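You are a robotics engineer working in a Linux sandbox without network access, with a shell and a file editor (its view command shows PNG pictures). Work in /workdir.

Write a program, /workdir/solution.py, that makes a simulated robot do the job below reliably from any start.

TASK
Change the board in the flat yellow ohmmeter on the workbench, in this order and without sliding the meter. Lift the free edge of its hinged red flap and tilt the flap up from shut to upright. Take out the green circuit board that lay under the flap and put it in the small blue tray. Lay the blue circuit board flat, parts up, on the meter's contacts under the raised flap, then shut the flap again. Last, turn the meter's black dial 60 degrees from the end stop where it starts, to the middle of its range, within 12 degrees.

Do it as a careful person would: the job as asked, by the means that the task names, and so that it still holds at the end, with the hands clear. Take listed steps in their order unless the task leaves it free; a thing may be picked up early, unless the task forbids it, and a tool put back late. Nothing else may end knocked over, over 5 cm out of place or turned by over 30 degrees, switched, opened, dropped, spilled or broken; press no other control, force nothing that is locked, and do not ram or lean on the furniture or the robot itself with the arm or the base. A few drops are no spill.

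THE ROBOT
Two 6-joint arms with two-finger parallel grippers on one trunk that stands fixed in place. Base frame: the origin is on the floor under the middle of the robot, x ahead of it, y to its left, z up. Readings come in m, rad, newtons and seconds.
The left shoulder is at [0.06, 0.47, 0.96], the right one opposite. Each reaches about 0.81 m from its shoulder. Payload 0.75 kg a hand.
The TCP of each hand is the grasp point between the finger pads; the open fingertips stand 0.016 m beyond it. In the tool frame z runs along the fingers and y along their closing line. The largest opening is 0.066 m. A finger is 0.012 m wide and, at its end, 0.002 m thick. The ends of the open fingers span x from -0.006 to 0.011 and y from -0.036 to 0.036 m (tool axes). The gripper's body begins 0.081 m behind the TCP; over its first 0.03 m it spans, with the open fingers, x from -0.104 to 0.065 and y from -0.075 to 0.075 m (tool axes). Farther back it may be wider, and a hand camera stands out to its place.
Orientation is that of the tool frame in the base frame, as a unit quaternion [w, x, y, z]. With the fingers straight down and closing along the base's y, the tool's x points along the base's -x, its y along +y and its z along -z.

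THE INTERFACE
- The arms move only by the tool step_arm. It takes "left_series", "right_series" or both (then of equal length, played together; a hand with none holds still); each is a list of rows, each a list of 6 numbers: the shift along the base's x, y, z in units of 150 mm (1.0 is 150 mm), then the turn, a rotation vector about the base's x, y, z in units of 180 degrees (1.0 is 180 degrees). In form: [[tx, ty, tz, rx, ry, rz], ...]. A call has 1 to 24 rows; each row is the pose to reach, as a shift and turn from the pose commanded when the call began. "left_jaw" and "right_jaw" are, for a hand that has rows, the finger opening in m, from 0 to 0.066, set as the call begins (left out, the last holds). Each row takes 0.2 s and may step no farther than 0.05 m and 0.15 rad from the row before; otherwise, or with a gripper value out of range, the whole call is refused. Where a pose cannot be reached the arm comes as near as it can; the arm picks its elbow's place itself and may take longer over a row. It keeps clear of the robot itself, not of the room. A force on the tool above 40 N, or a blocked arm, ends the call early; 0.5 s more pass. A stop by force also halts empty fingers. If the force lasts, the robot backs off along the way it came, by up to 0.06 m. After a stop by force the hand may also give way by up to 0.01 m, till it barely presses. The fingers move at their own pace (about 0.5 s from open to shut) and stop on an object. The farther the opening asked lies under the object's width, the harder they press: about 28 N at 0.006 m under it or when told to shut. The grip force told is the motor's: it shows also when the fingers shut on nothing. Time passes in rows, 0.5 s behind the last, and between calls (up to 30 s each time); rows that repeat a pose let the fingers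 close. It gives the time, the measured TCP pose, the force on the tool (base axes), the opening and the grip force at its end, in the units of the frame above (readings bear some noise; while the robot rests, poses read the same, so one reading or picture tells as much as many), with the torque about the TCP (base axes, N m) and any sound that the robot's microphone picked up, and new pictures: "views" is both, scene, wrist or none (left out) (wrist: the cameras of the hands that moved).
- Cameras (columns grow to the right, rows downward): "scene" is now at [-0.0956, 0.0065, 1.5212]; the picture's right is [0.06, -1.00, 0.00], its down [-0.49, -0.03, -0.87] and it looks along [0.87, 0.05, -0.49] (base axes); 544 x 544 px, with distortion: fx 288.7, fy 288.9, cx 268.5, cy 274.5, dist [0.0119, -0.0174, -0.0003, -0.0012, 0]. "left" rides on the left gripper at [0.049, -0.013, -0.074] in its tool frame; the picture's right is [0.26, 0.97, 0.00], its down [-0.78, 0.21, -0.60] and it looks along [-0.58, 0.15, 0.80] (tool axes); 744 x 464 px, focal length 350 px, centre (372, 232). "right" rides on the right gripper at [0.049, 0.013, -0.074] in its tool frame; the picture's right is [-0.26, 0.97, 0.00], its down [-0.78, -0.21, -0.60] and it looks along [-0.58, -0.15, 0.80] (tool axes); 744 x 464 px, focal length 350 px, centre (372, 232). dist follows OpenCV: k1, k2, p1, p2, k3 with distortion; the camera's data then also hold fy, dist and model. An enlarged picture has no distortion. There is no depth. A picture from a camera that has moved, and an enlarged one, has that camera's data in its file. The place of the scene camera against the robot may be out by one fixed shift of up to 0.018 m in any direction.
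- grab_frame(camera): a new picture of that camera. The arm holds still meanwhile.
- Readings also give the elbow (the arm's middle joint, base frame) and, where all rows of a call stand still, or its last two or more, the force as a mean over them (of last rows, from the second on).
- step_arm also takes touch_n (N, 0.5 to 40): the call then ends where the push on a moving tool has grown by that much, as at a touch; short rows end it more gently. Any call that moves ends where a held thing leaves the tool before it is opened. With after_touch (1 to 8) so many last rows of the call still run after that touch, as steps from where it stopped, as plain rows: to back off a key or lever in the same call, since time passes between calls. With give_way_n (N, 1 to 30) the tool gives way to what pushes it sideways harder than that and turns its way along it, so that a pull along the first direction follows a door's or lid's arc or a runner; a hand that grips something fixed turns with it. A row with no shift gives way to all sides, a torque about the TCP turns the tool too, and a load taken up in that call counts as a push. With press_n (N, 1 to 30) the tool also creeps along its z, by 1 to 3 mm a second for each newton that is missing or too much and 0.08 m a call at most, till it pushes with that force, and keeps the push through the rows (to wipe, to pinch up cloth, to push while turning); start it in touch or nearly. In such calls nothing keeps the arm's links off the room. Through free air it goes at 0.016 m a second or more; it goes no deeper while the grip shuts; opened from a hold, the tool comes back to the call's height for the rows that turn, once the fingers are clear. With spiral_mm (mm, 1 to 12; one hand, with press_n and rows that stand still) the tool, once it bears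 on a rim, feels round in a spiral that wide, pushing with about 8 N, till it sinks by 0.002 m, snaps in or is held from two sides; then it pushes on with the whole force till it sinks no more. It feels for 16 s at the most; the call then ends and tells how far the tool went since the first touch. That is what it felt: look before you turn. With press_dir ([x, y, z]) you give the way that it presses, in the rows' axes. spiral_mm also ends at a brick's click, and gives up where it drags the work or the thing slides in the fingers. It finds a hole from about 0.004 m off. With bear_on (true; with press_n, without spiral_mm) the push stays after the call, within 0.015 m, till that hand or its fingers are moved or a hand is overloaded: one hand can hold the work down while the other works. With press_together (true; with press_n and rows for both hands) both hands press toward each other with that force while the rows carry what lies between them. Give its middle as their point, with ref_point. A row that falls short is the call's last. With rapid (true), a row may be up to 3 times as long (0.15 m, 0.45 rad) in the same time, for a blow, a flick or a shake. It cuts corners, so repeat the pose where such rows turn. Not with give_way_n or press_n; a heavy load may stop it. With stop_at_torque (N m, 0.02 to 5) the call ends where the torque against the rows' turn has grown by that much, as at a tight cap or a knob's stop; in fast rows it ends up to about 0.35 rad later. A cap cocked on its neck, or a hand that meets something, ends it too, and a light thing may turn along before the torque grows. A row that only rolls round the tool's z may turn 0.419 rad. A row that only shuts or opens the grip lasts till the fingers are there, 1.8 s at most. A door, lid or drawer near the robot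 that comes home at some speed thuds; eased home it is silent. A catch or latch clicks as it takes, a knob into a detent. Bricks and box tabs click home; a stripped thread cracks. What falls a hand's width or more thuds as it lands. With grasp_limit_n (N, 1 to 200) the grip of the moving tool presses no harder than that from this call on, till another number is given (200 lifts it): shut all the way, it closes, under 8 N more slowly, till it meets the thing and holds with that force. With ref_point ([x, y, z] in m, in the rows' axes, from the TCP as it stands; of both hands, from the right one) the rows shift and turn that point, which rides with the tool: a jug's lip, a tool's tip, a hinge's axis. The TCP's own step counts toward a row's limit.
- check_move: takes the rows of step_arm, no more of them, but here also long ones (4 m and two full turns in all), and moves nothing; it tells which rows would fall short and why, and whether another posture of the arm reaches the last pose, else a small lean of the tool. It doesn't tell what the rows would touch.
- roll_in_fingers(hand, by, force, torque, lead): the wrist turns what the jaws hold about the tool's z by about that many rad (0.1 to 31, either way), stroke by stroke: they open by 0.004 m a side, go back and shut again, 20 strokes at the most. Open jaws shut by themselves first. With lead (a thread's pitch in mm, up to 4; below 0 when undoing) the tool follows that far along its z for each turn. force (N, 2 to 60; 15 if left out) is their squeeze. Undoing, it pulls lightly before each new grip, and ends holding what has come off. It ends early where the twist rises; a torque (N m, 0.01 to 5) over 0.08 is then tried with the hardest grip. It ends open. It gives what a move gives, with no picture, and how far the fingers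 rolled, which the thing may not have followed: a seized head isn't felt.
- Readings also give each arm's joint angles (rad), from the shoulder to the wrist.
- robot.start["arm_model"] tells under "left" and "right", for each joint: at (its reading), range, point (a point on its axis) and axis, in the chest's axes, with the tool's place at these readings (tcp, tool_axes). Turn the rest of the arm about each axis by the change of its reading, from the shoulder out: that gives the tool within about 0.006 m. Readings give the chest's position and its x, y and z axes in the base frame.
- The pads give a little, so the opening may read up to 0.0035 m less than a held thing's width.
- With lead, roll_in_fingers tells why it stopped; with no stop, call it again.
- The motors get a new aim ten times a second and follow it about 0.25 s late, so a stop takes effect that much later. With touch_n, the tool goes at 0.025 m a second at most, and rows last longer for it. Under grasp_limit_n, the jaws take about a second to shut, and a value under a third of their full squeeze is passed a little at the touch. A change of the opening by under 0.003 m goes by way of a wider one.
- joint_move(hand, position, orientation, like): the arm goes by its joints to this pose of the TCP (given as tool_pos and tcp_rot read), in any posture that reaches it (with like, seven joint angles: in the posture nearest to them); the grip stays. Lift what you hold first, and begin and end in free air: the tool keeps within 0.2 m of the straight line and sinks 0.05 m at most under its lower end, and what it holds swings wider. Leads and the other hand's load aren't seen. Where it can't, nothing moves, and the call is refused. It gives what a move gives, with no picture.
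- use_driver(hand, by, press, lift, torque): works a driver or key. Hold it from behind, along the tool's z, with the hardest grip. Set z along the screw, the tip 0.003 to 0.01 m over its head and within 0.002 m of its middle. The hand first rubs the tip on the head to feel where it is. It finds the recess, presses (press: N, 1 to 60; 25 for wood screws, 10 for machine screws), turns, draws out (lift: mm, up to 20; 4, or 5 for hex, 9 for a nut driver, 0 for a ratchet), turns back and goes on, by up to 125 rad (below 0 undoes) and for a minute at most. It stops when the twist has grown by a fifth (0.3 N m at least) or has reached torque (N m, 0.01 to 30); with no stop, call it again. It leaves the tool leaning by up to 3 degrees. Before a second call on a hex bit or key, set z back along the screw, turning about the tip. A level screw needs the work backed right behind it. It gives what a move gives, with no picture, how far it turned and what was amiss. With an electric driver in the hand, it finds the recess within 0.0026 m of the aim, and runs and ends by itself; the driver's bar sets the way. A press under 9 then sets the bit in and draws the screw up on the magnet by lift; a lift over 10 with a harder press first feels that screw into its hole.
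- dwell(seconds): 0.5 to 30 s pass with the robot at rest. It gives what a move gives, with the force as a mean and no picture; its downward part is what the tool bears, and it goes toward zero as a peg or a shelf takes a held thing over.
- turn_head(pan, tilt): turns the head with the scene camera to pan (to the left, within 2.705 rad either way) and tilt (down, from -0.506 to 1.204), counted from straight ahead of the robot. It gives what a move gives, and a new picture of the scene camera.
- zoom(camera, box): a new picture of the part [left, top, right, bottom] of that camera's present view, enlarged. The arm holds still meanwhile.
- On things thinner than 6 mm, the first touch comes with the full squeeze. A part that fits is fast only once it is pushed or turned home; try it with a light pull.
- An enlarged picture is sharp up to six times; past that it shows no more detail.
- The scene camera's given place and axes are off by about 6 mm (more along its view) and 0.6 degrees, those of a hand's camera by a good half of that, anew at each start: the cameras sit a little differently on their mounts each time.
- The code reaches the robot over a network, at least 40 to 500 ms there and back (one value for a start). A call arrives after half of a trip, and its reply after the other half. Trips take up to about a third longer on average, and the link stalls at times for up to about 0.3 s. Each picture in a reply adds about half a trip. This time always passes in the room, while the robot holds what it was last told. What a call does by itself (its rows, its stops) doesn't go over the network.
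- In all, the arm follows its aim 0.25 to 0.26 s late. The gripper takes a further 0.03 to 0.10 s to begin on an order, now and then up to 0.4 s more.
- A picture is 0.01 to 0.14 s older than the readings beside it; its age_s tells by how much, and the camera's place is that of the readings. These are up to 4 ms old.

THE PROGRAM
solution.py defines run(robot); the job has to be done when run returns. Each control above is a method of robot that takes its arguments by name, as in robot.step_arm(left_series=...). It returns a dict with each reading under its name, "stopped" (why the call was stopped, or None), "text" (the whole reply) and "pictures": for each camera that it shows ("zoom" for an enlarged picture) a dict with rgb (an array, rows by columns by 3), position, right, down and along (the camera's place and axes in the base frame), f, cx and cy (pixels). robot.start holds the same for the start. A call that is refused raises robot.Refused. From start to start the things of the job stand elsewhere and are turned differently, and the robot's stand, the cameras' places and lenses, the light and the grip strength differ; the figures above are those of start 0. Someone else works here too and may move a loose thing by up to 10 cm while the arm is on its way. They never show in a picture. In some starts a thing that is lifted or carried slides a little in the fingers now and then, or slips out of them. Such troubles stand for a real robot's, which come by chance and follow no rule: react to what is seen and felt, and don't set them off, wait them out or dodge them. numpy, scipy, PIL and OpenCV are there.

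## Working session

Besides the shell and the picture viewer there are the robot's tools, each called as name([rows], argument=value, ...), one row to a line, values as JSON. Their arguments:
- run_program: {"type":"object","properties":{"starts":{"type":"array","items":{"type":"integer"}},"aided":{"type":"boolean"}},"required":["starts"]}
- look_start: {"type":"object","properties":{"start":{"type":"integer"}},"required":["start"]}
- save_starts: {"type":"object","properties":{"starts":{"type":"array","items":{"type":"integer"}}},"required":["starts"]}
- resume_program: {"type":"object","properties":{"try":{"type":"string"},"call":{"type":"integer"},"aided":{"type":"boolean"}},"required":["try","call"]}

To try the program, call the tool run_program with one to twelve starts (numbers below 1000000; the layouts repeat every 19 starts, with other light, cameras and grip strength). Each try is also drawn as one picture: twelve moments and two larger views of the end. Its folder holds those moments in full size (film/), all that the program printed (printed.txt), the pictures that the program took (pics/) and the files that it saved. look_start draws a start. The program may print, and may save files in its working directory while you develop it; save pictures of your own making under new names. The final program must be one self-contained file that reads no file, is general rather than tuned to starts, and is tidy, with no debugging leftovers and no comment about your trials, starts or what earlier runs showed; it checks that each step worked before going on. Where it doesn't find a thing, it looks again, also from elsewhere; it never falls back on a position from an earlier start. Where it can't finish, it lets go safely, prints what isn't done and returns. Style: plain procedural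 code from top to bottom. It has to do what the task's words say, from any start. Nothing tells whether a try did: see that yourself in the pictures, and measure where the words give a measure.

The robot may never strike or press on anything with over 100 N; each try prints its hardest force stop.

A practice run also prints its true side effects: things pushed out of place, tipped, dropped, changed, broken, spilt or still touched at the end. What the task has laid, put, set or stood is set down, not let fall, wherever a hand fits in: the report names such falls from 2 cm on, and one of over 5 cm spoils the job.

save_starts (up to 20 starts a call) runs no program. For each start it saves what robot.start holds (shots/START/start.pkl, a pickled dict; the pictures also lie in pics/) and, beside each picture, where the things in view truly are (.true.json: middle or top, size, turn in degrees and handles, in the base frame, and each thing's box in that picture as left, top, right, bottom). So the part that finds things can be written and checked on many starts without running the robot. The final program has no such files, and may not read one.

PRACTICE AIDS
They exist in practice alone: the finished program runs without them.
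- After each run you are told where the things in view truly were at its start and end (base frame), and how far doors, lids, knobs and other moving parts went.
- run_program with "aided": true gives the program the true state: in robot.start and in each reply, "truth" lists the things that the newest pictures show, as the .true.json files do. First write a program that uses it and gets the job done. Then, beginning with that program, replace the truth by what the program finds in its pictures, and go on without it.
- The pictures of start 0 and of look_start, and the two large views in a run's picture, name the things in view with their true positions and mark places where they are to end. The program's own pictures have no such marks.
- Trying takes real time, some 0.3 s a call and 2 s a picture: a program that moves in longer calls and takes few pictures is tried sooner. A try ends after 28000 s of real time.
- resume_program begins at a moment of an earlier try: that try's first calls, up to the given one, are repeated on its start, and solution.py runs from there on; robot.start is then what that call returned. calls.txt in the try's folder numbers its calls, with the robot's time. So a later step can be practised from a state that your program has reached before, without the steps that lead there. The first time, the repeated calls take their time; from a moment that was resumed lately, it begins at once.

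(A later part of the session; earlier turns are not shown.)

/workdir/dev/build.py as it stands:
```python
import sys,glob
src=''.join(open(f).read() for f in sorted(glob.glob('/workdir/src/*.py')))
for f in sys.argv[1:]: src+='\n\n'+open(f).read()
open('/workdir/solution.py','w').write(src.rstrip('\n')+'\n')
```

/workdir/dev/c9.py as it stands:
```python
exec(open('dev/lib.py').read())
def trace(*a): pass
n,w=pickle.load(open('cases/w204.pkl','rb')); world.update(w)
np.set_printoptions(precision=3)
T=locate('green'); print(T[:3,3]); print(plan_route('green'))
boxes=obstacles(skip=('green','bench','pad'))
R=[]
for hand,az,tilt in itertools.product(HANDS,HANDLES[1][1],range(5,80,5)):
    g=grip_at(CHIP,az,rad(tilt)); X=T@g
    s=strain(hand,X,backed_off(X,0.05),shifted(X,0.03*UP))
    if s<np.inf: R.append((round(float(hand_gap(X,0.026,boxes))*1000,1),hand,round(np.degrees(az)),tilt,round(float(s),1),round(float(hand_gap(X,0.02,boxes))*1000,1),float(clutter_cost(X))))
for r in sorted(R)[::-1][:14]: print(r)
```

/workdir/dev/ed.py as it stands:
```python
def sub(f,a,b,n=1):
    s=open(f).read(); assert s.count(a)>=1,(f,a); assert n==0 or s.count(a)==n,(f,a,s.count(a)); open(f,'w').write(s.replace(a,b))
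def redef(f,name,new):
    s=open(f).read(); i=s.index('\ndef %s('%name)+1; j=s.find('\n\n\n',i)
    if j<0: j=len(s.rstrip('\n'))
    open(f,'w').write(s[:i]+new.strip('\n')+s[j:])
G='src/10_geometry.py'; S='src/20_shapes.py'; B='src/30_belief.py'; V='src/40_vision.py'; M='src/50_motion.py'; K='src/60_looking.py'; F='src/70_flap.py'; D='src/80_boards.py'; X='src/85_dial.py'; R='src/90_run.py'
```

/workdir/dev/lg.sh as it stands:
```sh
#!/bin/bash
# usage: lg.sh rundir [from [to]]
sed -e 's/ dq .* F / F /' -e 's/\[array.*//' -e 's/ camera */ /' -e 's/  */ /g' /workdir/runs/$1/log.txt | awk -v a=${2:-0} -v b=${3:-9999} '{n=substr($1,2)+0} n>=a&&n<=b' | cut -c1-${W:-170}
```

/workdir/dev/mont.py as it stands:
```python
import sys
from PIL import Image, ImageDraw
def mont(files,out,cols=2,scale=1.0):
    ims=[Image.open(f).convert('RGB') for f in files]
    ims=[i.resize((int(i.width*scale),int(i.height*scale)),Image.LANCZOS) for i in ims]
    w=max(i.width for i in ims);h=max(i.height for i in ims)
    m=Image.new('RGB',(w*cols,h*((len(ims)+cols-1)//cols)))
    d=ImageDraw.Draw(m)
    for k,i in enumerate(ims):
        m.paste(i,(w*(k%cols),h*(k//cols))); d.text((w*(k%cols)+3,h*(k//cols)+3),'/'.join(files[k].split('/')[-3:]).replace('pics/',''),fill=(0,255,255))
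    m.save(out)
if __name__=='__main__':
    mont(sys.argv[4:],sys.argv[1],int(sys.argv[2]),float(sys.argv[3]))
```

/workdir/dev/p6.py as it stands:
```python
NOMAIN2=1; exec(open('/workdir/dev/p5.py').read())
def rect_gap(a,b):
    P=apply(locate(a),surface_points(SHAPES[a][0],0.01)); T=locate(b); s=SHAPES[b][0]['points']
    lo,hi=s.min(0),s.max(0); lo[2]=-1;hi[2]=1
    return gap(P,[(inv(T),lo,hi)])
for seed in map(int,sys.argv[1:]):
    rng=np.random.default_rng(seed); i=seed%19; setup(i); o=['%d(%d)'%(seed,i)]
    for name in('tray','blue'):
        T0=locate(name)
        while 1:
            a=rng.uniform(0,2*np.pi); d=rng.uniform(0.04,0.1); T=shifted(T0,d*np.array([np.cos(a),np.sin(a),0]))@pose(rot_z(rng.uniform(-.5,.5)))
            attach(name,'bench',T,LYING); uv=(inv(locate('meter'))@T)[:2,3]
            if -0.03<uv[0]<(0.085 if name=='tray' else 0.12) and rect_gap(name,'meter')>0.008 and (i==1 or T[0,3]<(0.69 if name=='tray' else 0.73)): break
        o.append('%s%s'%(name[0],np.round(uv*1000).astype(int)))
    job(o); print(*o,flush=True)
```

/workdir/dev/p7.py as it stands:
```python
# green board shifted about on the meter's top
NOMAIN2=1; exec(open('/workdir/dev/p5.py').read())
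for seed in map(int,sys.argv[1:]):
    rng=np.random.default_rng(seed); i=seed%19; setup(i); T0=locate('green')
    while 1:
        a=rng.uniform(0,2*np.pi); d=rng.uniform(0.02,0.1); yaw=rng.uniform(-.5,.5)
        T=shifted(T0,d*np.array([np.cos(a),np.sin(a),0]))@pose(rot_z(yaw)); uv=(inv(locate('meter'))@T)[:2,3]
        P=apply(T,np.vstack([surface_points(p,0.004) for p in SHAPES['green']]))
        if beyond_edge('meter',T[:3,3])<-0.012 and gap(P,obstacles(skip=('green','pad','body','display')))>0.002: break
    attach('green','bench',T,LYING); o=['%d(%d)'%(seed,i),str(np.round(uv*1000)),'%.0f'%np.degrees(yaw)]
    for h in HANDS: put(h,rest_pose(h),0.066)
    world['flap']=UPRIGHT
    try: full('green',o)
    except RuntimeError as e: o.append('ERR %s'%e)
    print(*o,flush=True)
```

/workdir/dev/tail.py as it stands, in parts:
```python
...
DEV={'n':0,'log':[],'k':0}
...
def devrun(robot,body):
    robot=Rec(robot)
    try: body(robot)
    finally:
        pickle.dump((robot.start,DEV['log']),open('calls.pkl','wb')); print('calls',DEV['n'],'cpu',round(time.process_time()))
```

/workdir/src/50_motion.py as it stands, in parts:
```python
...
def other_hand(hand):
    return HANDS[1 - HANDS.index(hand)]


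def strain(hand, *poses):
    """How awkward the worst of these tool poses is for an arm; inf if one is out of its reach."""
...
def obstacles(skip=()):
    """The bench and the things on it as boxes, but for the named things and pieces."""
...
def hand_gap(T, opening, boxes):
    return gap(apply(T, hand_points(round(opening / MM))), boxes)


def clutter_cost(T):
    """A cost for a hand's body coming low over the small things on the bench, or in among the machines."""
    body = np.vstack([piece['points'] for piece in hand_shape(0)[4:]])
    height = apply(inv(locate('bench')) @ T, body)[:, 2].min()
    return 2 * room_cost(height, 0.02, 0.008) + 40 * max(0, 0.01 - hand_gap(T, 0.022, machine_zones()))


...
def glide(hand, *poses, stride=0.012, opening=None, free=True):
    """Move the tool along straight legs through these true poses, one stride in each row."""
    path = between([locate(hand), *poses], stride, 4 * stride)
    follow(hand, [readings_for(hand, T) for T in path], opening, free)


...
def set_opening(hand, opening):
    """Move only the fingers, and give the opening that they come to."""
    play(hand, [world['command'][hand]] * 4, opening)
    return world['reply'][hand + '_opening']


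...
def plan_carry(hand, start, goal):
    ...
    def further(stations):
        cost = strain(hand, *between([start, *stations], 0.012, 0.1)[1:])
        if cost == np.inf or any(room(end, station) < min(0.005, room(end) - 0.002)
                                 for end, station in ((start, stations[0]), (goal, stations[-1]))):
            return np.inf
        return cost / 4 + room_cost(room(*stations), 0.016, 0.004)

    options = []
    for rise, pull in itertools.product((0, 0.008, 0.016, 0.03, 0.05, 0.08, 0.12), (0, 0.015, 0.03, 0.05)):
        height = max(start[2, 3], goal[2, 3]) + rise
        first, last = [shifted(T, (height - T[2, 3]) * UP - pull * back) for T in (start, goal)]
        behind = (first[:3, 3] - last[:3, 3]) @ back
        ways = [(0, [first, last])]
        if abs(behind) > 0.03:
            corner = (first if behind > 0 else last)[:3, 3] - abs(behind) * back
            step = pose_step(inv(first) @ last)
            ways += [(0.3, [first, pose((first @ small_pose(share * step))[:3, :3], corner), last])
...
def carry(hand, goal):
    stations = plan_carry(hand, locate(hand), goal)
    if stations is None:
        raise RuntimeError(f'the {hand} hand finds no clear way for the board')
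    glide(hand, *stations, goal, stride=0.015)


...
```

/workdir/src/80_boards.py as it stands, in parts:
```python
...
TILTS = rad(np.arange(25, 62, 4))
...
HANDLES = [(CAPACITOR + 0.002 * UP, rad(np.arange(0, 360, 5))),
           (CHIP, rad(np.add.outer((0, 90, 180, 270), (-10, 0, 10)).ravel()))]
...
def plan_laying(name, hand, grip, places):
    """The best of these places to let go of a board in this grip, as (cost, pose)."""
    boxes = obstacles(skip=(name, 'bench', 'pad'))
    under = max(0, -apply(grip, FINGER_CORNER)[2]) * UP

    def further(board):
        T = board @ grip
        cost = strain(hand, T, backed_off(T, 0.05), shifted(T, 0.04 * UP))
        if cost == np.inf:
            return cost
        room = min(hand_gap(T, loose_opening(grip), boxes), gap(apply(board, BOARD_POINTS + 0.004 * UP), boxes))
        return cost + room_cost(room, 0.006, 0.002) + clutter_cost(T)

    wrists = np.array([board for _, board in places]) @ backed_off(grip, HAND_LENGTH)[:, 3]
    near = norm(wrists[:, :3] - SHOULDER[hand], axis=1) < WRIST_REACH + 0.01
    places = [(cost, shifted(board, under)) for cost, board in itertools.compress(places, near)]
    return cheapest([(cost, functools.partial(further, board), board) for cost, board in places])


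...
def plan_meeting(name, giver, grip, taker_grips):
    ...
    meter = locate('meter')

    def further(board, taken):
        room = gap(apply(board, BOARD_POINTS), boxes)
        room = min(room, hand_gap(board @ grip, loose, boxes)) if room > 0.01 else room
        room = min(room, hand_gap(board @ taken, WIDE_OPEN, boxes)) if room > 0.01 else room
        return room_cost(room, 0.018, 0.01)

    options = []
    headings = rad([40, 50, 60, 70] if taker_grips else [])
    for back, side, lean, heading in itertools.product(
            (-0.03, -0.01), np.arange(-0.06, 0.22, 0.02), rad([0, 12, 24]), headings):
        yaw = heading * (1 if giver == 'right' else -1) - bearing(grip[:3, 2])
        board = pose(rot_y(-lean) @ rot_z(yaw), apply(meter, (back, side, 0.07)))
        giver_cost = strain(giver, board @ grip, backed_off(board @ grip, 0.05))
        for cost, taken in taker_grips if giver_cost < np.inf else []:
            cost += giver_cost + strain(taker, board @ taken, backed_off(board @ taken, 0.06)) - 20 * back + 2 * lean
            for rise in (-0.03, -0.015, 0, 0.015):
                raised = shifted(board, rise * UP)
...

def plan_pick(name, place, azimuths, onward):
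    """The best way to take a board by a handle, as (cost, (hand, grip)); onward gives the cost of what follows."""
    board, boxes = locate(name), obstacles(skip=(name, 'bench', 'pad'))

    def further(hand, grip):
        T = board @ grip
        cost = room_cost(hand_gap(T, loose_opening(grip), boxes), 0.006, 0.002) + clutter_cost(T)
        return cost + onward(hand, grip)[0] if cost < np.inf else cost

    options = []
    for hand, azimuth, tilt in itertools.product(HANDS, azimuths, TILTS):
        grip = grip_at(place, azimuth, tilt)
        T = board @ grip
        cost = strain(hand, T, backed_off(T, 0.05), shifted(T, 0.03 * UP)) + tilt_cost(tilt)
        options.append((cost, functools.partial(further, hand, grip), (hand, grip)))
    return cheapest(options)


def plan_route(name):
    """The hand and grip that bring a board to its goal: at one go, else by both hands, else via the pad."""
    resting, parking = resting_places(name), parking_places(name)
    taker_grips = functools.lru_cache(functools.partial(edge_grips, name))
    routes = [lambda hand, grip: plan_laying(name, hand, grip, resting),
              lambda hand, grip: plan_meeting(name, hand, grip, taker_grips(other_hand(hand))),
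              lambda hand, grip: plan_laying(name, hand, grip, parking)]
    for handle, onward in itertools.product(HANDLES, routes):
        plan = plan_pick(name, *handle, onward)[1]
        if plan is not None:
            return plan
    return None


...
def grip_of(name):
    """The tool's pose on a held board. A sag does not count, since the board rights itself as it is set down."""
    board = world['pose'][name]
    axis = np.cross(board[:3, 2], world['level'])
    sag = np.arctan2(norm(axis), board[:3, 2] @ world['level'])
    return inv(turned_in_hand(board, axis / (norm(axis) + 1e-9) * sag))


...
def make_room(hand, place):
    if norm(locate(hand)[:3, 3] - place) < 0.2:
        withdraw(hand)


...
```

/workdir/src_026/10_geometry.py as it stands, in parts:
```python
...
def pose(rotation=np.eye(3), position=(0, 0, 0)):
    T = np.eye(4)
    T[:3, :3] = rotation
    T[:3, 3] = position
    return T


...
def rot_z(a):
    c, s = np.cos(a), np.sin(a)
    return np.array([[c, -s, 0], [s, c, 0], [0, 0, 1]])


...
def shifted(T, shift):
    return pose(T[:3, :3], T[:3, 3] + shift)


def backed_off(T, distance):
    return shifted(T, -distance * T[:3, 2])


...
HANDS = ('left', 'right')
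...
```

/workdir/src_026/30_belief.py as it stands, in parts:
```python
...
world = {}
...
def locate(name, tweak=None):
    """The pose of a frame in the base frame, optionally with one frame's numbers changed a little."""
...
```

```bash
cd /workdir && python3 - <<'E'
exec(open('dev/ed.py').read())
sub(D,'''    places = [(cost, shifted(board, under)) for cost, board in itertools.compress(places, near)]
''','''    heading = locate(name)[:3, 0]
    places = [(cost + 10 * max(0, -0.4 - heading @ board[:3, 0]), shifted(board, under))
              for cost, board in itertools.compress(places, near)]
''')
sub(D,'''    """The best of these places to let go of a board in this grip, as (cost, pose)."""''','''    """The best of these places to let go of a board in this grip, as (cost, pose). Turning it right round costs."""''')
sub(D,"def plan_pick(name, place, azimuths, onward):","def plan_pick(name, least_room, handle, onward):")
sub(D,"boxes), 0.006, 0.002) + clutter_cost(T)\n        return cost + onward","boxes), 0.006, least_room) + clutter_cost(T)\n        return cost + onward")
sub(D,'''    options = []
    for hand, azimuth, tilt in itertools.product(HANDS, azimuths, TILTS):''','''    options = []
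    place, azimuths = handle
    for hand, azimuth, tilt in itertools.product(HANDS, azimuths, TILTS):''')
sub(D,'''    for handle, onward in itertools.product(HANDLES, routes):
        plan = plan_pick(name, *handle, onward)[1]''','''    for least_room, handle, onward in itertools.product((0.002, -0.001), HANDLES, routes):
        plan = plan_pick(name, least_room, handle, onward)[1]''')
E
export OMP_NUM_THREADS=1 OPENBLAS_NUM_THREADS=1; python3 dev/c9.py | head -6; (timeout 560 python3 dev/p7.py 1 20 39 58 77 96 32 36 > /tmp/a.log 2>&1 & timeout 560 python3 dev/p6.py 1 20 39 58 77 96 115 > /tmp/b.log 2>&1; wait); cat /tmp/a.log /tmp/b.log | cut -c1-220
```

```text
[0.598 0.027 0.821]
('left', array([[-0.893, -0.174,  0.416, -0.024],
       [-0.157,  0.985,  0.073, -0.015],
       [-0.423,  0.   , -0.906,  0.02 ],
       [ 0.   ,  0.   ,  0.   ,  1.   ]]))
(3.4, 'left', 90, 10, 3.3, 3.4, 0.0)
1(1) [23. 30.] -11 | l -56/33 c25.0 r345 1s c2 h98 g24 0s lay -42/33 z4 r338
20(1) [-42. -18.] -25 | l -60/33 c25.0 r294 3s c2 h84 g10 2s lay -32/33 z4 r321
39(1) [-45.  -6.] -21 | l -66/33 c25.0 r301 3s c2 h98 g19 2s lay -42/33 z4 r338
58(1) [36. 33.] -15 | l -45/33 c25.0 r334 1s c2 h98 g24 1s lay -27/33 z4 r312
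77(1) [11. -6.] -6 | l 44/33 c25.0 r277 4s c2 h98 g13 1s lay 143/33 z4 r308
96(1) [-41.  -3.] 11 | l -34/33 c25.0 r258 2s c2 h98 g24 1s lay -42/33 z4 r338
32(13) [35.  6.] -7 | r -12/57 c25.0 r587 4s park c2 h89 g18 1s lay -5/57 z34 r505 | r 50/41 c25.0 r529 9s c2 h95 g18 0s meet c2 h67 g20 0s lay -7/49 z15 r509
36(17) [22. -3.] 23 | r -2/57 c25.0 r572 4s park c2 h89 g17 1s lay -25/57 z34 r565 | r 20/37 c25.0 r526 9s c2 h91 g18 0s meet c2 h83 g17 0s lay 0/49 z15 r560
1(1) t[ 16 204] b[  98 -237] | l 35/33 c25.0 r291 4s c2 h98 g13 1s lay 124/33 z4 r308 | l 31/33 c25.0 r437 0s c3 h76 g14 0s lay 55/33 z34 r266
20(1) t[ 27 313] b[  81 -256] | l 135/33 c25.0 r458 2s c2 h118 g18 1s lay 26/33 z4 r260 | l 25/33 c25.0 r446 0s c3 h76 g14 0s lay 80/33 z34 r312
39(1) t[ 21 325] b[  34 -197] | l 35/33 c25.0 r291 4s c2 h98 g14 1s lay 145/33 z4 r352 | l 32/33 c25.0 r367 0s c3 h76 g14 0s lay 50/33 z34 r259
58(1) t[ 27 342] b[  94 -129] | l 135/33 c25.0 r458 2s c2 h118 g15 2s lay 33/33 z4 r267 | l -80/41 c25.0 r479 1s CARRY NONE lay -55/41 z34 r302
77(1) t[  4 314] b[  97 -216] | l 135/33 c25.0 r458 2s c3 h98 g14 4s lay 42/33 z4 r217 | l 31/33 c25.0 r423 0s c3 h76 g14 0s lay 65/33 z34 r284
96(1) t[ 59 312] b[  53 -166] | l 135/33 c25.0 r458 2s c2 h118 g13 1s lay 30/33 z4 r276 | l 48/33 c25.0 r385 0s c3 h76 g20 1s lay 95/33 z34 r340
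115(1) t[-24 219] b[  53 -176] | l 135/33 c25.0 r458 2s c2 h148 g21 2s lay -154/33 z4 r394 | l 37/33 c25.0 r375 0s c3 h76 g20 1s lay 80/33 z34 r312
```

```bash
cd /workdir && python3 - <<'E'
exec(open('dev/ed.py').read())
sub(M,"(0, 0.008, 0.016, 0.03, 0.05, 0.08, 0.12)","(0, 0.008, 0.016, 0.03, 0.05, 0.08, 0.12, 0.16)")
E
python3 dev/p6.py 58 | cut -c1-220; cat > dev/chip.py <<'E'
HANDLES.reverse()
body=run
def run(robot): devrun(robot,body)
E
python3 dev/build.py dev/tail.py dev/chip.py
```

```text
58(1) t[ 27 342] b[  94 -129] | l 135/33 c25.0 r458 2s c2 h118 g15 1s lay 33/33 z4 r267 | l -80/41 c25.0 r479 1s CARRY NONE lay -55/41 z34 r302
```

run_program(starts=[224,225,229,230])

```text
start 224: the program ran to its end; ended at 1493 s after 617 calls; force stops 0; side effects: none; picture: runs/032_start224/film.png
truly, at the start (base frame, m): ohmmeter clamp middle [0.6, -0.185, 0.871], turned to -0.0 degrees (shut 0.0, open 100.0); circuit board middle [0.608, -0.185, 0.84], turned 90.0 degrees; parts tray middle [0.677, 0.149, 0.812], turned -174.0 degrees; circuit board middle [0.725, -0.268, 0.806], turned -86.0 degrees; ohmmeter range dial middle [0.586, -0.09, 0.846], turned to -0.0 degrees (shut 0.0, open 120.0); battery middle [0.59, -0.354, 0.807], turned 180.0 degrees
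truly, at the end (base frame, m): ohmmeter clamp middle [0.661, -0.185, 0.926], turned to 94.4 degrees (shut 0.0, open 100.0); circuit board middle [0.602, -0.18, 0.84], turned 102.0 degrees; parts tray middle [0.677, 0.149, 0.812], turned -174.0 degrees; circuit board middle [0.725, -0.268, 0.806], turned -86.0 degrees; ohmmeter contacts top [0.608, -0.185, 0.834], turned -90.0 degrees; ohmmeter range dial middle [0.586, -0.09, 0.846], turned to 0.0 degrees (shut 0.0, open 120.0)
truly, parts that move: ohmmeter clamp turns from 0 (shut) to 100 (open) degrees: -0 at the start, -0 to 94.4 on the way, 94.4 at the end; ohmmeter range dial turns from 0 (shut) to 120 (open) degrees: -0 at the start, -0 to -0 on the way, 0 at the end; pillar drill chuck guard turns from 0 (shut) to 120 (open) degrees: 0 at the start, 0 to 0 on the way, 0 at the end; pillar drill chuck turns from 0 (shut) to 360 (open) degrees: 0 at the start, 0 to 0 on the way, 0 at the end; pillar drill quill slides from 0 (shut) to 60 (open) mm: -0 at the start, -0 to -0 on the way, -0 at the end; pillar drill feed lever turns from 0 (shut) to 90 (open) degrees: -0 at the start, -0 to -0 on the way, -0 at the end; disc sander switch turns from 0 (shut) to 50 (open) degrees: -0 at the start, -0 to -0 on the way, -0 at the end; soldering station temperature dial turns from 0 (shut) to 180 (open) degrees: 0 at the start, 0 to 0 on the way, 0 at the end
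Trouble: the green board does not get into place.
Trouble: the green board does not get into place.
STOP 595 stopped in row 6 (right hand): the held thing left the tool; the commanded pose is now the measured one
STOP 611 stopped in row 1 (right hand): the held thing left the tool; the commanded pose is now the measured one
Trouble: the green board does not get into place.
Not done: put the green board in the tray, lay the blue board on the contacts, shut the flap, turn the dial, confirm the result.
calls 617 cpu 597

start 225: the program ran to its end; ended at 317 s after 136 calls; force stops 0; side effects: none; picture: runs/032_start225/film.png
truly, at the start (base frame, m): ohmmeter clamp middle [0.6, -0.143, 0.871], turned to -0.0 degrees (shut 0.0, open 100.0); circuit board middle [0.608, -0.143, 0.84], turned 90.0 degrees; parts tray middle [0.615, 0.086, 0.812], turned 20.0 degrees; circuit board middle [0.68, -0.289, 0.806], turned 170.0 degrees; ohmmeter range dial middle [0.586, -0.048, 0.846], turned to -0.0 degrees (shut 0.0, open 120.0); battery middle [0.59, -0.313, 0.807], turned 180.0 degrees; ohmmeter middle [0.608, -0.093, 0.833], turned -90.0 degrees
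truly, at the end (base frame, m): ohmmeter clamp middle [0.6, -0.143, 0.871], turned to -0.0 degrees (shut 0.0, open 100.0); circuit board middle [0.619, 0.08, 0.81], turned -71.0 degrees; parts tray middle [0.615, 0.086, 0.812], turned 20.0 degrees; circuit board middle [0.605, -0.144, 0.84], turned 91.0 degrees; ohmmeter contacts top [0.608, -0.143, 0.834], turned -90.0 degrees; ohmmeter range dial middle [0.586, -0.048, 0.846], turned to 59.1 degrees (shut 0.0, open 120.0)
truly, parts that move: ohmmeter clamp turns from 0 (shut) to 100 (open) degrees: -0 at the start, -0 to 92 on the way, -0 at the end; ohmmeter range dial turns from 0 (shut) to 120 (open) degrees: -0 at the start, -0 to 59.1 on the way, 59.1 at the end; pillar drill chuck guard turns from 0 (shut) to 120 (open) degrees: 0 at the start, 0 to 0 on the way, 0 at the end; pillar drill chuck turns from 0 (shut) to 360 (open) degrees: 0 at the start, 0 to 0 on the way, 0 at the end; pillar drill quill slides from 0 (shut) to 60 (open) mm: -0 at the start, -0 to -0 on the way, -0 at the end; disc sander switch turns from 0 (shut) to 50 (open) degrees: -0 at the start, -0 to -0 on the way, -0 at the end; pillar drill feed lever turns from 0 (shut) to 90 (open) degrees: -0 at the start, -0 to -0 on the way, -0 at the end; workshop bench second drawer slides from 0 (shut) to 330 (open) mm: 0 at the start, 0 to 0 on the way, 0 at the end
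Trouble: the green board has no way on.
The board is changed and the dial is set.
calls 136 cpu 52

start 229: the program ran to its end; ended at 224 s after 101 calls; force stops 0; side effects: none; picture: runs/032_start229/film.png
truly, at the start (base frame, m): ohmmeter clamp middle [0.402, 0.518, 0.871], turned to -0.0 degrees (shut 0.0, open 100.0); circuit board middle [0.407, 0.523, 0.84], turned 135.0 degrees; parts tray middle [0.183, 0.733, 0.812], turned 48.0 degrees; circuit board middle [0.579, 0.518, 0.806], turned -72.0 degrees; ohmmeter contacts top [0.407, 0.523, 0.834], turned -45.0 degrees; ohmmeter range dial middle [0.325, 0.575, 0.846], turned to -0.0 degrees (shut 0.0, open 120.0); ohmmeter middle [0.372, 0.559, 0.833], turned -45.0 degrees; battery middle [0.515, 0.39, 0.807], turned -135.0 degrees
truly, at the end (base frame, m): ohmmeter clamp middle [0.402, 0.518, 0.871], turned to -0.0 degrees (shut 0.0, open 100.0); circuit board middle [0.179, 0.729, 0.81], turned 138.0 degrees; parts tray middle [0.183, 0.733, 0.812], turned 48.0 degrees; circuit board middle [0.409, 0.517, 0.84], turned -43.0 degrees; ohmmeter range dial middle [0.325, 0.575, 0.846], turned to 59.6 degrees (shut 0.0, open 120.0); ohmmeter middle [0.372, 0.559, 0.833], turned -45.0 degrees; battery middle [0.515, 0.39, 0.807], turned -135.0 degrees
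truly, parts that move: ohmmeter clamp turns from 0 (shut) to 100 (open) degrees: -0 at the start, -0 to 92.7 on the way, -0 at the end; ohmmeter range dial turns from 0 (shut) to 120 (open) degrees: -0 at the start, -0 to 59.6 on the way, 59.6 at the end; pillar drill chuck guard turns from 0 (shut) to 120 (open) degrees: 0 at the start, 0 to 0 on the way, 0 at the end; pillar drill chuck turns from 0 (shut) to 360 (open) degrees: 0 at the start, 0 to 0 on the way, 0 at the end; pillar drill quill slides from 0 (shut) to 60 (open) mm: -0 at the start, -0 to -0 on the way, -0 at the end; pillar drill feed lever turns from 0 (shut) to 90 (open) degrees: -0 at the start, -0 to -0 on the way, -0 at the end; workshop bench third drawer slides from 0 (shut) to 330 (open) mm: 0 at the start, 0 to 0 on the way, 0 at the end; soldering station temperature dial turns from 0 (shut) to 180 (open) degrees: 0 at the start, 0 to 0 on the way, 0 at the end
The board is changed and the dial is set.
calls 101 cpu 33

start 230: the program ran to its end; ended at 314 s after 133 calls; force stops 0; side effects: none; picture: runs/032_start230/film.png
truly, at the start (base frame, m): ohmmeter clamp middle [0.6, -0.063, 0.871], turned to -0.0 degrees (shut 0.0, open 100.0); circuit board middle [0.608, -0.063, 0.84], turned 90.0 degrees; parts tray middle [0.664, 0.188, 0.812], turned -152.0 degrees; circuit board middle [0.696, -0.166, 0.806], turned -24.0 degrees; ohmmeter contacts top [0.608, -0.063, 0.834], turned -90.0 degrees; ohmmeter range dial middle [0.586, 0.032, 0.846], turned to -0.0 degrees (shut 0.0, open 120.0); hand brush middle [0.615, -0.68, 0.839], turned 93.0 degrees; ohmmeter middle [0.608, -0.013, 0.833], turned -90.0 degrees
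truly, at the end (base frame, m): ohmmeter clamp middle [0.6, -0.062, 0.871], turned to -0.0 degrees (shut 0.0, open 100.0); circuit board middle [0.668, 0.19, 0.81], turned -152.0 degrees; parts tray middle [0.664, 0.188, 0.812], turned -152.0 degrees; circuit board middle [0.603, -0.06, 0.84], turned -89.0 degrees; ohmmeter contacts top [0.608, -0.062, 0.834], turned -91.0 degrees; ohmmeter range dial middle [0.587, 0.033, 0.846], turned to 58.5 degrees (shut 0.0, open 120.0); hand brush middle [0.615, -0.68, 0.839], turned 93.0 degrees
truly, parts that move: ohmmeter clamp turns from 0 (shut) to 100 (open) degrees: -0 at the start, -0 to 90.9 on the way, -0 at the end; ohmmeter range dial turns from 0 (shut) to 120 (open) degrees: -0 at the start, -0 to 58.5 on the way, 58.5 at the end; pillar drill chuck guard turns from 0 (shut) to 120 (open) degrees: 0 at the start, 0 to 0 on the way, 0 at the end; pillar drill chuck turns from 0 (shut) to 360 (open) degrees: 0 at the start, 0 to 0 on the way, 0 at the end; pillar drill quill slides from 0 (shut) to 60 (open) mm: -0 at the start, -0 to -0 on the way, -0 at the end; pillar drill feed lever turns from 0 (shut) to 90 (open) degrees: -0 at the start, -0 to -0 on the way, -0 at the end; disc sander switch turns from 0 (shut) to 50 (open) degrees: -0 at the start, -0 to -0 on the way, -0 at the end; workshop bench third drawer slides from 0 (shut) to 330 (open) mm: 0 at the start, 0 to 0 on the way, 0 at the end
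The board is changed and the dial is set.
calls 133 cpu 87
```

```bash
cd /workdir && for r in runs/032_*; do echo "$(basename $r): $(grep -h 'state' $r/log.txt | awk '{printf "%s:%s ", substr($3,1,1), substr($4,1,1)}') | flap $(grep -h ' flap ' $r/log.txt | awk '{printf "%s/%s ", $6, $8}')"; grep -B1 "state.*\(left\|right\)" $r/log.txt | grep -o "open.*" | awk '{printf "%s ", $2*1000}'; echo; done; grep -A2 "state green right" runs/032_start224/log.txt | grep "sight green" | sed 's/  */ /g' | cut -d' ' -f1,7,9- | awk 'NR%3==0'; W=150 dev/lg.sh 032_start224 590 598;  W=150 dev/lg.sh 032_start224 607 613
```

```text
032_start224: g:m g:r g:m g:r g:m g:r g:m g:r g:m g:r g:m g:r g:m g:r g:m g:r g:m g:r g:m g:r g:m g:r g:m g:r g:m g:r g:m g:r g:m g:r g:m g:r g:m g:r g:m g:r g:m g:r g:m g:r g:m g:r g:m g:r g:m g:r g:m g:r g:m g:r g:m g:r g:m g:r g:m g:r g:m g:r g:m g:r g:m g:r g:m g:r g:m g:r g:m g:r g:m g:r g:b g:r  | flap 0.0/14.5 94.5/12.7 
13 13.3 12.8 12.9 13 13.1 13 12.8 13 13 13 12.8 12.8 12.9 13.1 12.9 12.7 13.2 13 13.2 12.8 12.8 13.3 13.1 13 13.1 13 13.1 12.9 12.8 12.6 12.8 13 12.9 12.9 0 
032_start225: g:m g:r g:m g:r g:l b:b b:r  | flap 0.5/14.4 92.5/14.3 104.0/0.0 92.0/14.8 0.0/12.4 0.0/13.3 
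12.5 11 25.9 12.9 
032_start229: g:m g:l b:b b:l  | flap 0.5/12.4 93.0/0.0 89.0/0.0 93.0/20.7 -2.0/0.0 89.0/0.0 93.0/20.9 0.0/9.7 0.0/12.7 
11 13 
032_start230: g:m g:r g:m g:r g:m g:l b:b b:r  | flap 0.5/11.6 91.5/13.1 104.0/0.0 91.5/13.2 0.0/10.8 -0.5/10.4 
12.9 12.7 11 6.6 
[69] 0.62 3.2 [ 3.2 37.2 169.7 -4.2 2.8 1.8]
[117] 0.89 3.6 [ 16.8 -12.2 190.8 -2.2 5.5 -0.2]
[165] 0.85 1.5 [ 7.8 4.2 115.7 -0. 0.7 -0.7]
[218] 0.79 3.5 [ 8.5 -4.8 177.7 -3.7 4.8 -0.7]
[269] 0.87 4.2 [ 21.7 -2.7 192.9 -3. 6.8 -0.2]
[317] 0.86 3.2 [ 26.3 -19.5 178.5 -1.8 4.5 0.8]
[365] 0.87 4.1 [ 17.6 -7.4 170. -4.6 6.2 0.2]
[413] 0.57 2.7 [ -6.6 32.8 153. -3. 2.4 1.2]
[466] 0.44 2.4 [-46. 49.4 91.8 -3.3 1.5 1.3]
[514] 0.78 2.2 [ 22.2 3.1 131.5 -1.1 3.1 0.3]
[562] 0.84 3.4 [ 26.7 -9.2 164.5 -2. 5.6 0.8]
[590] sight meter right share 0.74 surprise 0.7 [-0.4 0.2 1.4 0.2 0.4 0.2]
[590] sight green right share 0.92 surprise 0.2 [ 0.6 -0.7 -1.7 -0.1 0.4 -0.1]
[590] doubt right ('green',) 0.6377301104694604
[591] move right at [ 586.6 -160. 852.3] miss [ 1.6 -0.4 1.1] F [-15.5, -10.7, 3.0] open 0.026
[593] move right at [ 584.7 -161.1 862.2] miss [-2.7 -1.7 -1.7] F [2.4, 1.9, -9.6] open 0.0129
[593] state green right
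[594] sight meter right share 0.73 surprise 1.3 [-0.6 -0.3 1.7 -0.4 -0.1 -0.9]
[594] sight green right share 0.88 surprise 3.2 [ 32.9 4.8 137.6 -2.2 5.3 0.5]
[595] TEXT stopped in row 6 (right hand): the held thing left the tool; the commanded pose is now the measured one
[595] STOP right stopped in row 6 (right hand): the held thing left the tool; the commanded pose is now the measured one clock: 1448.5
[598] move right at [ 563.4 -159.1 907.4] miss [ 0.8 -0.4 -0.1] F [16.8, 12.4, -4.4] open 0.0119
[607] sight meter right share 0.72 surprise 0.9 [-1.3 1.5 2.2 0.4 -0.3 0.3]
[607] sight green right share 0.90 surprise 0.7 [ 4.3 0.1 -1.1 0.2 0.3 0.2]
[607] doubt right ('green',) 0.6535065631833641
[608] move right at [ 584.2 -158.4 851.1] miss [ 1.1 -0.2 0. ] F [-11.3, -8.9, 4.2] open 0.0259
[610] move right at [ 584.9 -156.3 862.6] miss [-0. 0.1 -1.6] F [4.8, 3.3, -8.0] open 0.0
[610] state green right
[611] TEXT stopped in row 1 (right hand): the held thing left the tool; the commanded pose is now the measured one
[611] STOP right stopped in row 1 (right hand): the held thing left the tool; the commanded pose is now the measured one clock: 1480.0
```

```bash
cd /workdir && W=150 dev/lg.sh 032_start225 29 52
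```

```text
[30] move right at [ 559.1 -110.4 892.9] miss [-1.1 1.1 -1.8] F [-14.5, -14.9, 1.3] open 0.0663
[31] sight right right share 0.82 surprise 0.3 [-0.3 0.6 0.6 0. 0. -0. ]
[31] sight meter right share 0.85 surprise 0.5 [ 3.7 0.8 -0.8 -0.4 -0.6 -0. ]
[31] sight green right share 0.82 surprise 0.8 [ 4.2 1.5 0.9 -0.1 1.7 0. ]
[31] doubt right ('green',) 0.9413088996262943
[32] move right at [ 582.5 -116.3 864.7] miss [ 1.9 -1.4 -0.2] F [-19.9, -15.0, 2.0] open 0.0258
[33] sight meter right share 0.80 surprise 0.7 [-1. -2.9 0.6 0.2 0. 0.2]
[33] sight green right share 0.83 surprise 0.6 [-1.5 -0.3 1.7 0. 0.2 -0.3]
[33] doubt right ('green',) 0.7412665281214506
[34] move right at [ 590.5 -115.1 855.5] miss [1.6 1.3 3.6] F [-2.3, -0.2, 4.3] open 0.0258
[35] move right at [ 581.1 -115.4 863.8] miss [ 0.2 -0.4 -0.7] F [21.4, 17.5, -4.7] open 0.0258
[36] move right at [ 586.2 -113.9 852.2] miss [-2.7 2.6 0.2] F [-18.2, -15.9, 4.0] open 0.0261
[37] move right at [ 580.8 -116.8 865.1] miss [-0.1 -1.7 0.5] F [15.4, 12.3, -6.2] open 0.0257
[38] move right at [ 588.1 -117. 852.3] miss [-0.9 -0.5 0.3] F [-17.3, -13.3, 4.4] open 0.0257
[40] move right at [ 588.1 -118.8 858. ] miss [-0.8 -1.7 -6.2] F [0.7, 0.6, -8.6] open 0.0125
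[40] state green right
[41] sight meter right share 0.91 surprise 0.6 [ 0.6 -2.4 0.1 0.1 0.3 0.4]
[41] sight green right share 0.77 surprise 2.4 [ -11.9 -9.3 -165.7 0.4 2. 2. ]
[42] sight meter right share 0.93 surprise 1.6 [ 0. -1.4 0.4 -0.1 0.3 0.6]
[42] sight green right share 0.75 surprise 1.4 [-23.8 -19.5 -35.1 -1.1 1.3 0.2]
[44] move right at [ 612.8 -387.2 834.1] miss [-2.4 -0.3 -5.1] F [-22.8, -0.2, 3.0] open 0.0125
[45] sight meter right share 0.00 surprise 0.5 [ 1.1 -2.3 7.6 -2.9 0.4 0.4]
[45] sight green right share 0.77 surprise 1.1 [13.3 10.3 10.9 0.8 -1.3 -0.3]
[46] sight meter right share 0.00 surprise 0.5 [ 1.1 -2.3 7.6 -2.9 0.4 0.4]
[47] sight meter scene share 0.84 surprise 0.2 [ 0.2 0.1 -0.5 0.1 0. -0. ]
[47] doubt right ('meter',) 6.481984866159158
[48] move right at [ 614.9 -387. 821.3] miss [ 0.8 -1.7 -2.9] F [2.9, -1.7, 4.8] open 0.0125
[49] move right at [ 614.6 -386.2 818.1] miss [ 0.5 -0.9 0.9] F [-13.4, -1.1, 5.4] open 0.0125
[51] move right at [ 615.2 -411.9 865.9] miss [ 0.5 -1.5 3.9] F [0.6, -0.3, -8.8] open 0.026
[52] sight meter right share 0.69 surprise 0.6 [ 6.4 -4.6 1.8 -0.8 0.9 1.5]
[52] sight green right share 0.83 surprise 1.1 [-0.8 4.1 16.3 4.3 1.4 -0.4]
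[52] doubt right ('meter', 'green') 2.6190212740914984
```

```bash
cd /workdir && grep -B1 " flap " runs/032_start229/log.txt | cut -c1-100 | grep -v "^--" | head -8;  python3 dev/mont.py /tmp/m1.png 3 0.9 $(grep " flap " runs/032_start229/log.txt | sed -n '2,3p' | sed 's/\[\([0-9]*\)\].*/\1/' | xargs printf "runs/032_start229/o%03d_meter_s.jpg ") $(grep " flap " runs/032_start230/log.txt | sed -n '2p' | sed 's/\[\([0-9]*\)\].*/\1/' | xargs printf "runs/032_start230/o%03d_meter_s.jpg ")
```

```text
[15]   sight meter  scene camera  share 0.83 surprise 0.3 [-0.5 -0.5 -0.8  0.2  0.1  0.1]
[15]   flap share 0.86 angle 0.5 edge 12.4
[26]   sight meter  scene camera  share 0.69 surprise 0.1 [ 0.1 -0.1 -0.   0.  -0.   0. ]
[26]   flap share 0.80 angle 93.0 edge 0.0
[28]   sight meter  scene camera  share 0.79 surprise 0.0 [0.1 0.  0.1 0.  0.  0. ]
[28]   flap share 0.80 angle 89.0 edge 0.0
[30]   sight meter  left camera   share 0.90 surprise 0.3 [-2.4 -1.  -3.1  0.  -1.   0.7]
[30]   flap share 0.88 angle 93.0 edge 20.7
```

View /tmp/m1.png

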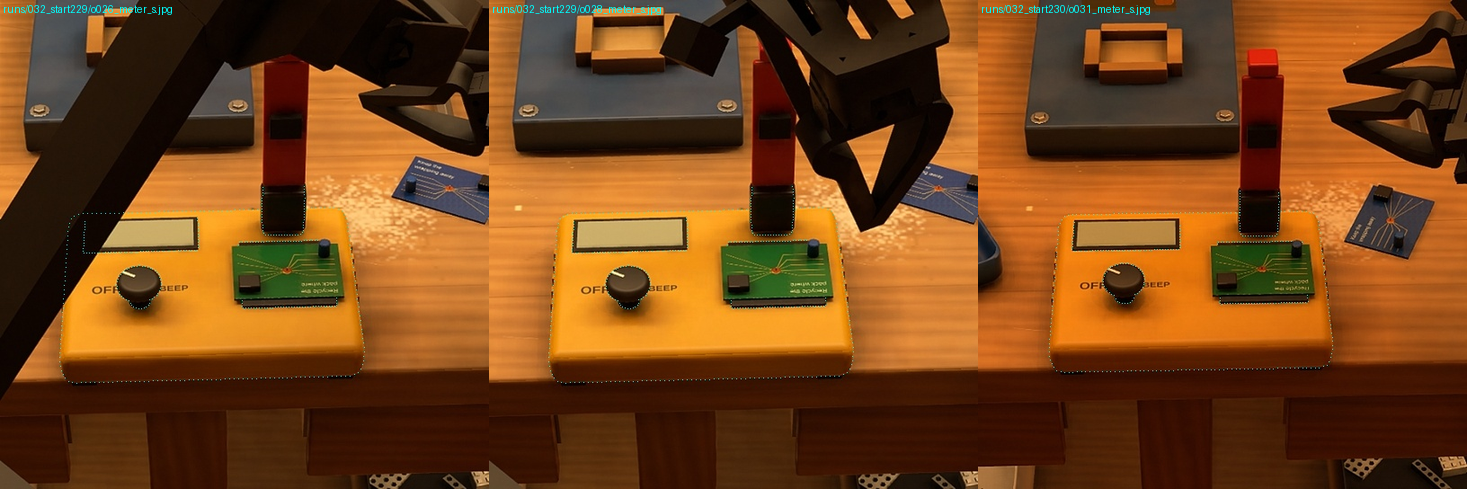

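```bash
cd /workdir && python3 - <<'E'
exec(open('dev/ed.py').read())
sub(M,"(0, 0.008, 0.016, 0.03, 0.05, 0.08, 0.12, 0.16)","(0, 0.008, 0.016, 0.03, 0.05, 0.08, 0.12)")
E
cat > dev/wedge.py <<'E'
# dev only: lets the green board go over the meter's edge beside the tray
import zlib
lay0=lay; DONE=[]
def lay(name,hand,board,support):
    if support!='tray' or DONE: return lay0(name,hand,board,support)
    DONE.append(1); rng=np.random.default_rng(zlib.crc32(world['robot'].start['pictures']['scene']['rgb'].tobytes()))
    make_room(other_hand(hand),board[:3,3])
    for k in range(300):
        yaw=rng.choice([0,np.pi])+rng.normal()*(0.15+k/200)
        T=locate('meter')@pose(rot_z(yaw),(rng.uniform(-0.03,0.0),rng.uniform(0.1,0.112),0.045))@grip_of(name)
        if strain(hand,T)<3 and hand_gap(T,0.056,obstacles(skip=(name,)))>0.004: break
    carry(hand,T); print('DROP',DEV['n'],hand,np.round(locate(name)[:3,3]*1000),round(np.degrees(yaw)))
    set_opening(hand,0.064); glide(hand,backed_off(locate(hand),0.02)); set_opening(hand,0)
body=run
def run(robot): devrun(robot,body)
E
python3 dev/build.py dev/tail.py dev/wedge.py
```

```text
(no output)
```

run_program(starts=[242,237,244,231])

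```text
start 242: the program ran to its end; ended at 310 s after 130 calls; force stops 0; side effects: none; picture: runs/033_start242/film.png
truly, at the start (base frame, m): ohmmeter clamp middle [0.6, -0.129, 0.871], turned to -0.0 degrees (shut 0.0, open 100.0); circuit board middle [0.608, -0.129, 0.84], turned 90.0 degrees; parts tray middle [0.596, 0.098, 0.812], turned 93.0 degrees; circuit board middle [0.652, -0.236, 0.806], turned 0.0 degrees; ohmmeter range dial middle [0.586, -0.034, 0.846], turned to -0.0 degrees (shut 0.0, open 120.0); battery middle [0.59, -0.299, 0.807], turned 180.0 degrees; ohmmeter middle [0.608, -0.079, 0.833], turned -90.0 degrees
truly, at the end (base frame, m): ohmmeter clamp middle [0.6, -0.128, 0.871], turned to -0.0 degrees (shut 0.0, open 100.0); circuit board middle [0.596, 0.097, 0.81], turned -177.0 degrees; parts tray middle [0.596, 0.098, 0.812], turned 93.0 degrees; circuit board middle [0.609, -0.128, 0.84], turned 91.0 degrees; ohmmeter contacts top [0.608, -0.128, 0.834], turned -90.0 degrees; ohmmeter range dial middle [0.586, -0.033, 0.846], turned to 60.1 degrees (shut 0.0, open 120.0)
truly, parts that move: ohmmeter clamp turns from 0 (shut) to 100 (open) degrees: -0 at the start, -0 to 94.3 on the way, -0 at the end; ohmmeter range dial turns from 0 (shut) to 120 (open) degrees: -0 at the start, -0 to 60.1 on the way, 60.1 at the end; pillar drill chuck guard turns from 0 (shut) to 120 (open) degrees: 0 at the start, 0 to 0 on the way, 0 at the end; pillar drill chuck turns from 0 (shut) to 360 (open) degrees: 0 at the start, 0 to 0 on the way, 0 at the end; pillar drill quill slides from 0 (shut) to 60 (open) mm: -0 at the start, -0 to -0 on the way, -0 at the end; disc sander switch turns from 0 (shut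) to 50 (open) degrees: -0 at the start, -0 to -0 on the way, -0 at the end; workshop bench second drawer slides from 0 (shut) to 330 (open) mm: 0 at the start, 0 to 0 on the way, 0 at the end; pillar drill feed lever turns from 0 (shut) to 90 (open) degrees: -0 at the start, -0 to -0 on the way, -0 at the end
DROP 51 left [587.  19. 848.] -11
The board is changed and the dial is set.
calls 130 cpu 84

start 237: the program ran to its end; ended at 417 s after 149 calls; force stops 0; side effects: none; picture: runs/033_start237/film.png
truly, at the start (base frame, m): ohmmeter clamp middle [0.6, -0.142, 0.871], turned to -0.0 degrees (shut 0.0, open 100.0); circuit board middle [0.608, -0.142, 0.84], turned 90.0 degrees; parts tray middle [0.6, 0.095, 0.812], turned -171.0 degrees; circuit board middle [0.61, -0.243, 0.806], turned 118.0 degrees; ohmmeter range dial middle [0.586, -0.047, 0.846], turned to -0.0 degrees (shut 0.0, open 120.0); ohmmeter middle [0.608, -0.092, 0.833], turned -90.0 degrees
truly, at the end (base frame, m): ohmmeter clamp middle [0.6, -0.142, 0.871], turned to -0.0 degrees (shut 0.0, open 100.0); circuit board middle [0.596, 0.094, 0.81], turned 174.0 degrees; parts tray middle [0.6, 0.095, 0.812], turned -171.0 degrees; circuit board middle [0.604, -0.14, 0.84], turned 89.0 degrees; ohmmeter range dial middle [0.587, -0.047, 0.846], turned to 58.6 degrees (shut 0.0, open 120.0); hand brush middle [0.615, -0.63, 0.839], turned 93.0 degrees
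truly, parts that move: ohmmeter clamp turns from 0 (shut) to 100 (open) degrees: -0 at the start, -0 to 92.4 on the way, -0 at the end; ohmmeter range dial turns from 0 (shut) to 120 (open) degrees: -0 at the start, -0 to 58.6 on the way, 58.6 at the end; pillar drill chuck guard turns from 0 (shut) to 120 (open) degrees: 0 at the start, 0 to 0 on the way, 0 at the end; pillar drill chuck turns from 0 (shut) to 360 (open) degrees: 0 at the start, 0 to 0 on the way, 0 at the end; pillar drill quill slides from 0 (shut) to 60 (open) mm: -0 at the start, -0 to -0 on the way, -0 at the end; pillar drill feed lever turns from 0 (shut) to 90 (open) degrees: -0 at the start, -0 to -0 on the way, -0 at the end; workshop bench third drawer slides from 0 (shut) to 330 (open) mm: 0 at the start, 0 to 0 on the way, 0 at the end; soldering station temperature dial turns from 0 (shut) to 180 (open) degrees: 0 at the start, 0 to 0 on the way, 0 at the end
DROP 52 left [589.   6. 839.] -13
The board is changed and the dial is set.
calls 149 cpu 131

start 244: the program ran to its end; ended at 335 s after 147 calls; force stops 0; side effects: none; picture: runs/033_start244/film.png
truly, at the start (base frame, m): ohmmeter clamp middle [0.6, -0.143, 0.871], turned to -0.0 degrees (shut 0.0, open 100.0); circuit board middle [0.608, -0.143, 0.84], turned 90.0 degrees; parts tray middle [0.615, 0.086, 0.812], turned 20.0 degrees; circuit board middle [0.68, -0.289, 0.806], turned 170.0 degrees; ohmmeter range dial middle [0.586, -0.048, 0.846], turned to -0.0 degrees (shut 0.0, open 120.0)
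truly, at the end (base frame, m): ohmmeter clamp middle [0.6, -0.143, 0.871], turned to -0.0 degrees (shut 0.0, open 100.0); circuit board middle [0.617, 0.087, 0.81], turned -166.0 degrees; parts tray middle [0.615, 0.086, 0.812], turned 20.0 degrees; circuit board middle [0.607, -0.143, 0.84], turned -90.0 degrees; ohmmeter range dial middle [0.586, -0.048, 0.846], turned to 60.5 degrees (shut 0.0, open 120.0)
truly, parts that move: ohmmeter clamp turns from 0 (shut) to 100 (open) degrees: -0 at the start, -0 to 92.9 on the way, -0 at the end; ohmmeter range dial turns from 0 (shut) to 120 (open) degrees: -0 at the start, -0 to 60.5 on the way, 60.5 at the end; pillar drill chuck guard turns from 0 (shut) to 120 (open) degrees: 0 at the start, 0 to 0 on the way, 0 at the end; pillar drill chuck turns from 0 (shut) to 360 (open) degrees: 0 at the start, 0 to 0 on the way, 0 at the end; pillar drill quill slides from 0 (shut) to 60 (open) mm: -0 at the start, -0 to -0 on the way, -0 at the end; disc sander switch turns from 0 (shut) to 50 (open) degrees: -0 at the start, -0 to -0 on the way, -0 at the end; pillar drill feed lever turns from 0 (shut) to 90 (open) degrees: -0 at the start, -0 to -0 on the way, -0 at the end; pillar drill switch turns from 0 (shut) to 50 (open) degrees: -0 at the start, -0 to -0 on the way, -0 at the end
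DROP 54 left [580.  16. 846.] -9
The board is changed and the dial is set.
calls 147 cpu 74

start 231: the program ran to its end; ended at 406 s after 152 calls; force stops 0; side effects: none; picture: runs/033_start231/film.png
truly, at the start (base frame, m): ohmmeter clamp middle [0.6, -0.135, 0.871], turned to -0.0 degrees (shut 0.0, open 100.0); circuit board middle [0.608, -0.135, 0.84], turned 90.0 degrees; parts tray middle [0.624, 0.131, 0.812], turned 136.0 degrees; circuit board middle [0.725, -0.237, 0.806], turned 168.0 degrees; ohmmeter range dial middle [0.586, -0.04, 0.846], turned to -0.0 degrees (shut 0.0, open 120.0); ohmmeter middle [0.608, -0.085, 0.833], turned -90.0 degrees; battery middle [0.59, -0.305, 0.807], turned 180.0 degrees
truly, at the end (base frame, m): ohmmeter clamp middle [0.6, -0.136, 0.871], turned to -0.0 degrees (shut 0.0, open 100.0); circuit board middle [0.622, 0.14, 0.81], turned -133.0 degrees; parts tray middle [0.624, 0.135, 0.812], turned 136.0 degrees; circuit board middle [0.607, -0.136, 0.84], turned -89.0 degrees; ohmmeter contacts top [0.608, -0.135, 0.834], turned -90.0 degrees; ohmmeter range dial middle [0.586, -0.041, 0.846], turned to 60.8 degrees (shut 0.0, open 120.0)
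truly, parts that move: ohmmeter clamp turns from 0 (shut) to 100 (open) degrees: -0 at the start, -0 to 91.9 on the way, -0 at the end; ohmmeter range dial turns from 0 (shut) to 120 (open) degrees: -0 at the start, -0 to 60.8 on the way, 60.8 at the end; pillar drill chuck guard turns from 0 (shut) to 120 (open) degrees: 0 at the start, 0 to 0 on the way, 0 at the end; pillar drill switch turns from 0 (shut) to 50 (open) degrees: -0 at the start, -0 to -0 on the way, -0 at the end; pillar drill chuck turns from 0 (shut) to 360 (open) degrees: 0 at the start, 0 to 0 on the way, 0 at the end; pillar drill quill slides from 0 (shut) to 60 (open) mm: -0 at the start, -0 to -0 on the way, -0 at the end; disc sander switch turns from 0 (shut) to 50 (open) degrees: -0 at the start, -0 to -0 on the way, -0 at the end; workshop bench second drawer slides from 0 (shut) to 330 (open) mm: 0 at the start, 0 to 0 on the way, 0 at the end
DROP 53 left [592.  30. 840.] -15
The board is changed and the dial is set.
calls 152 cpu 91
```

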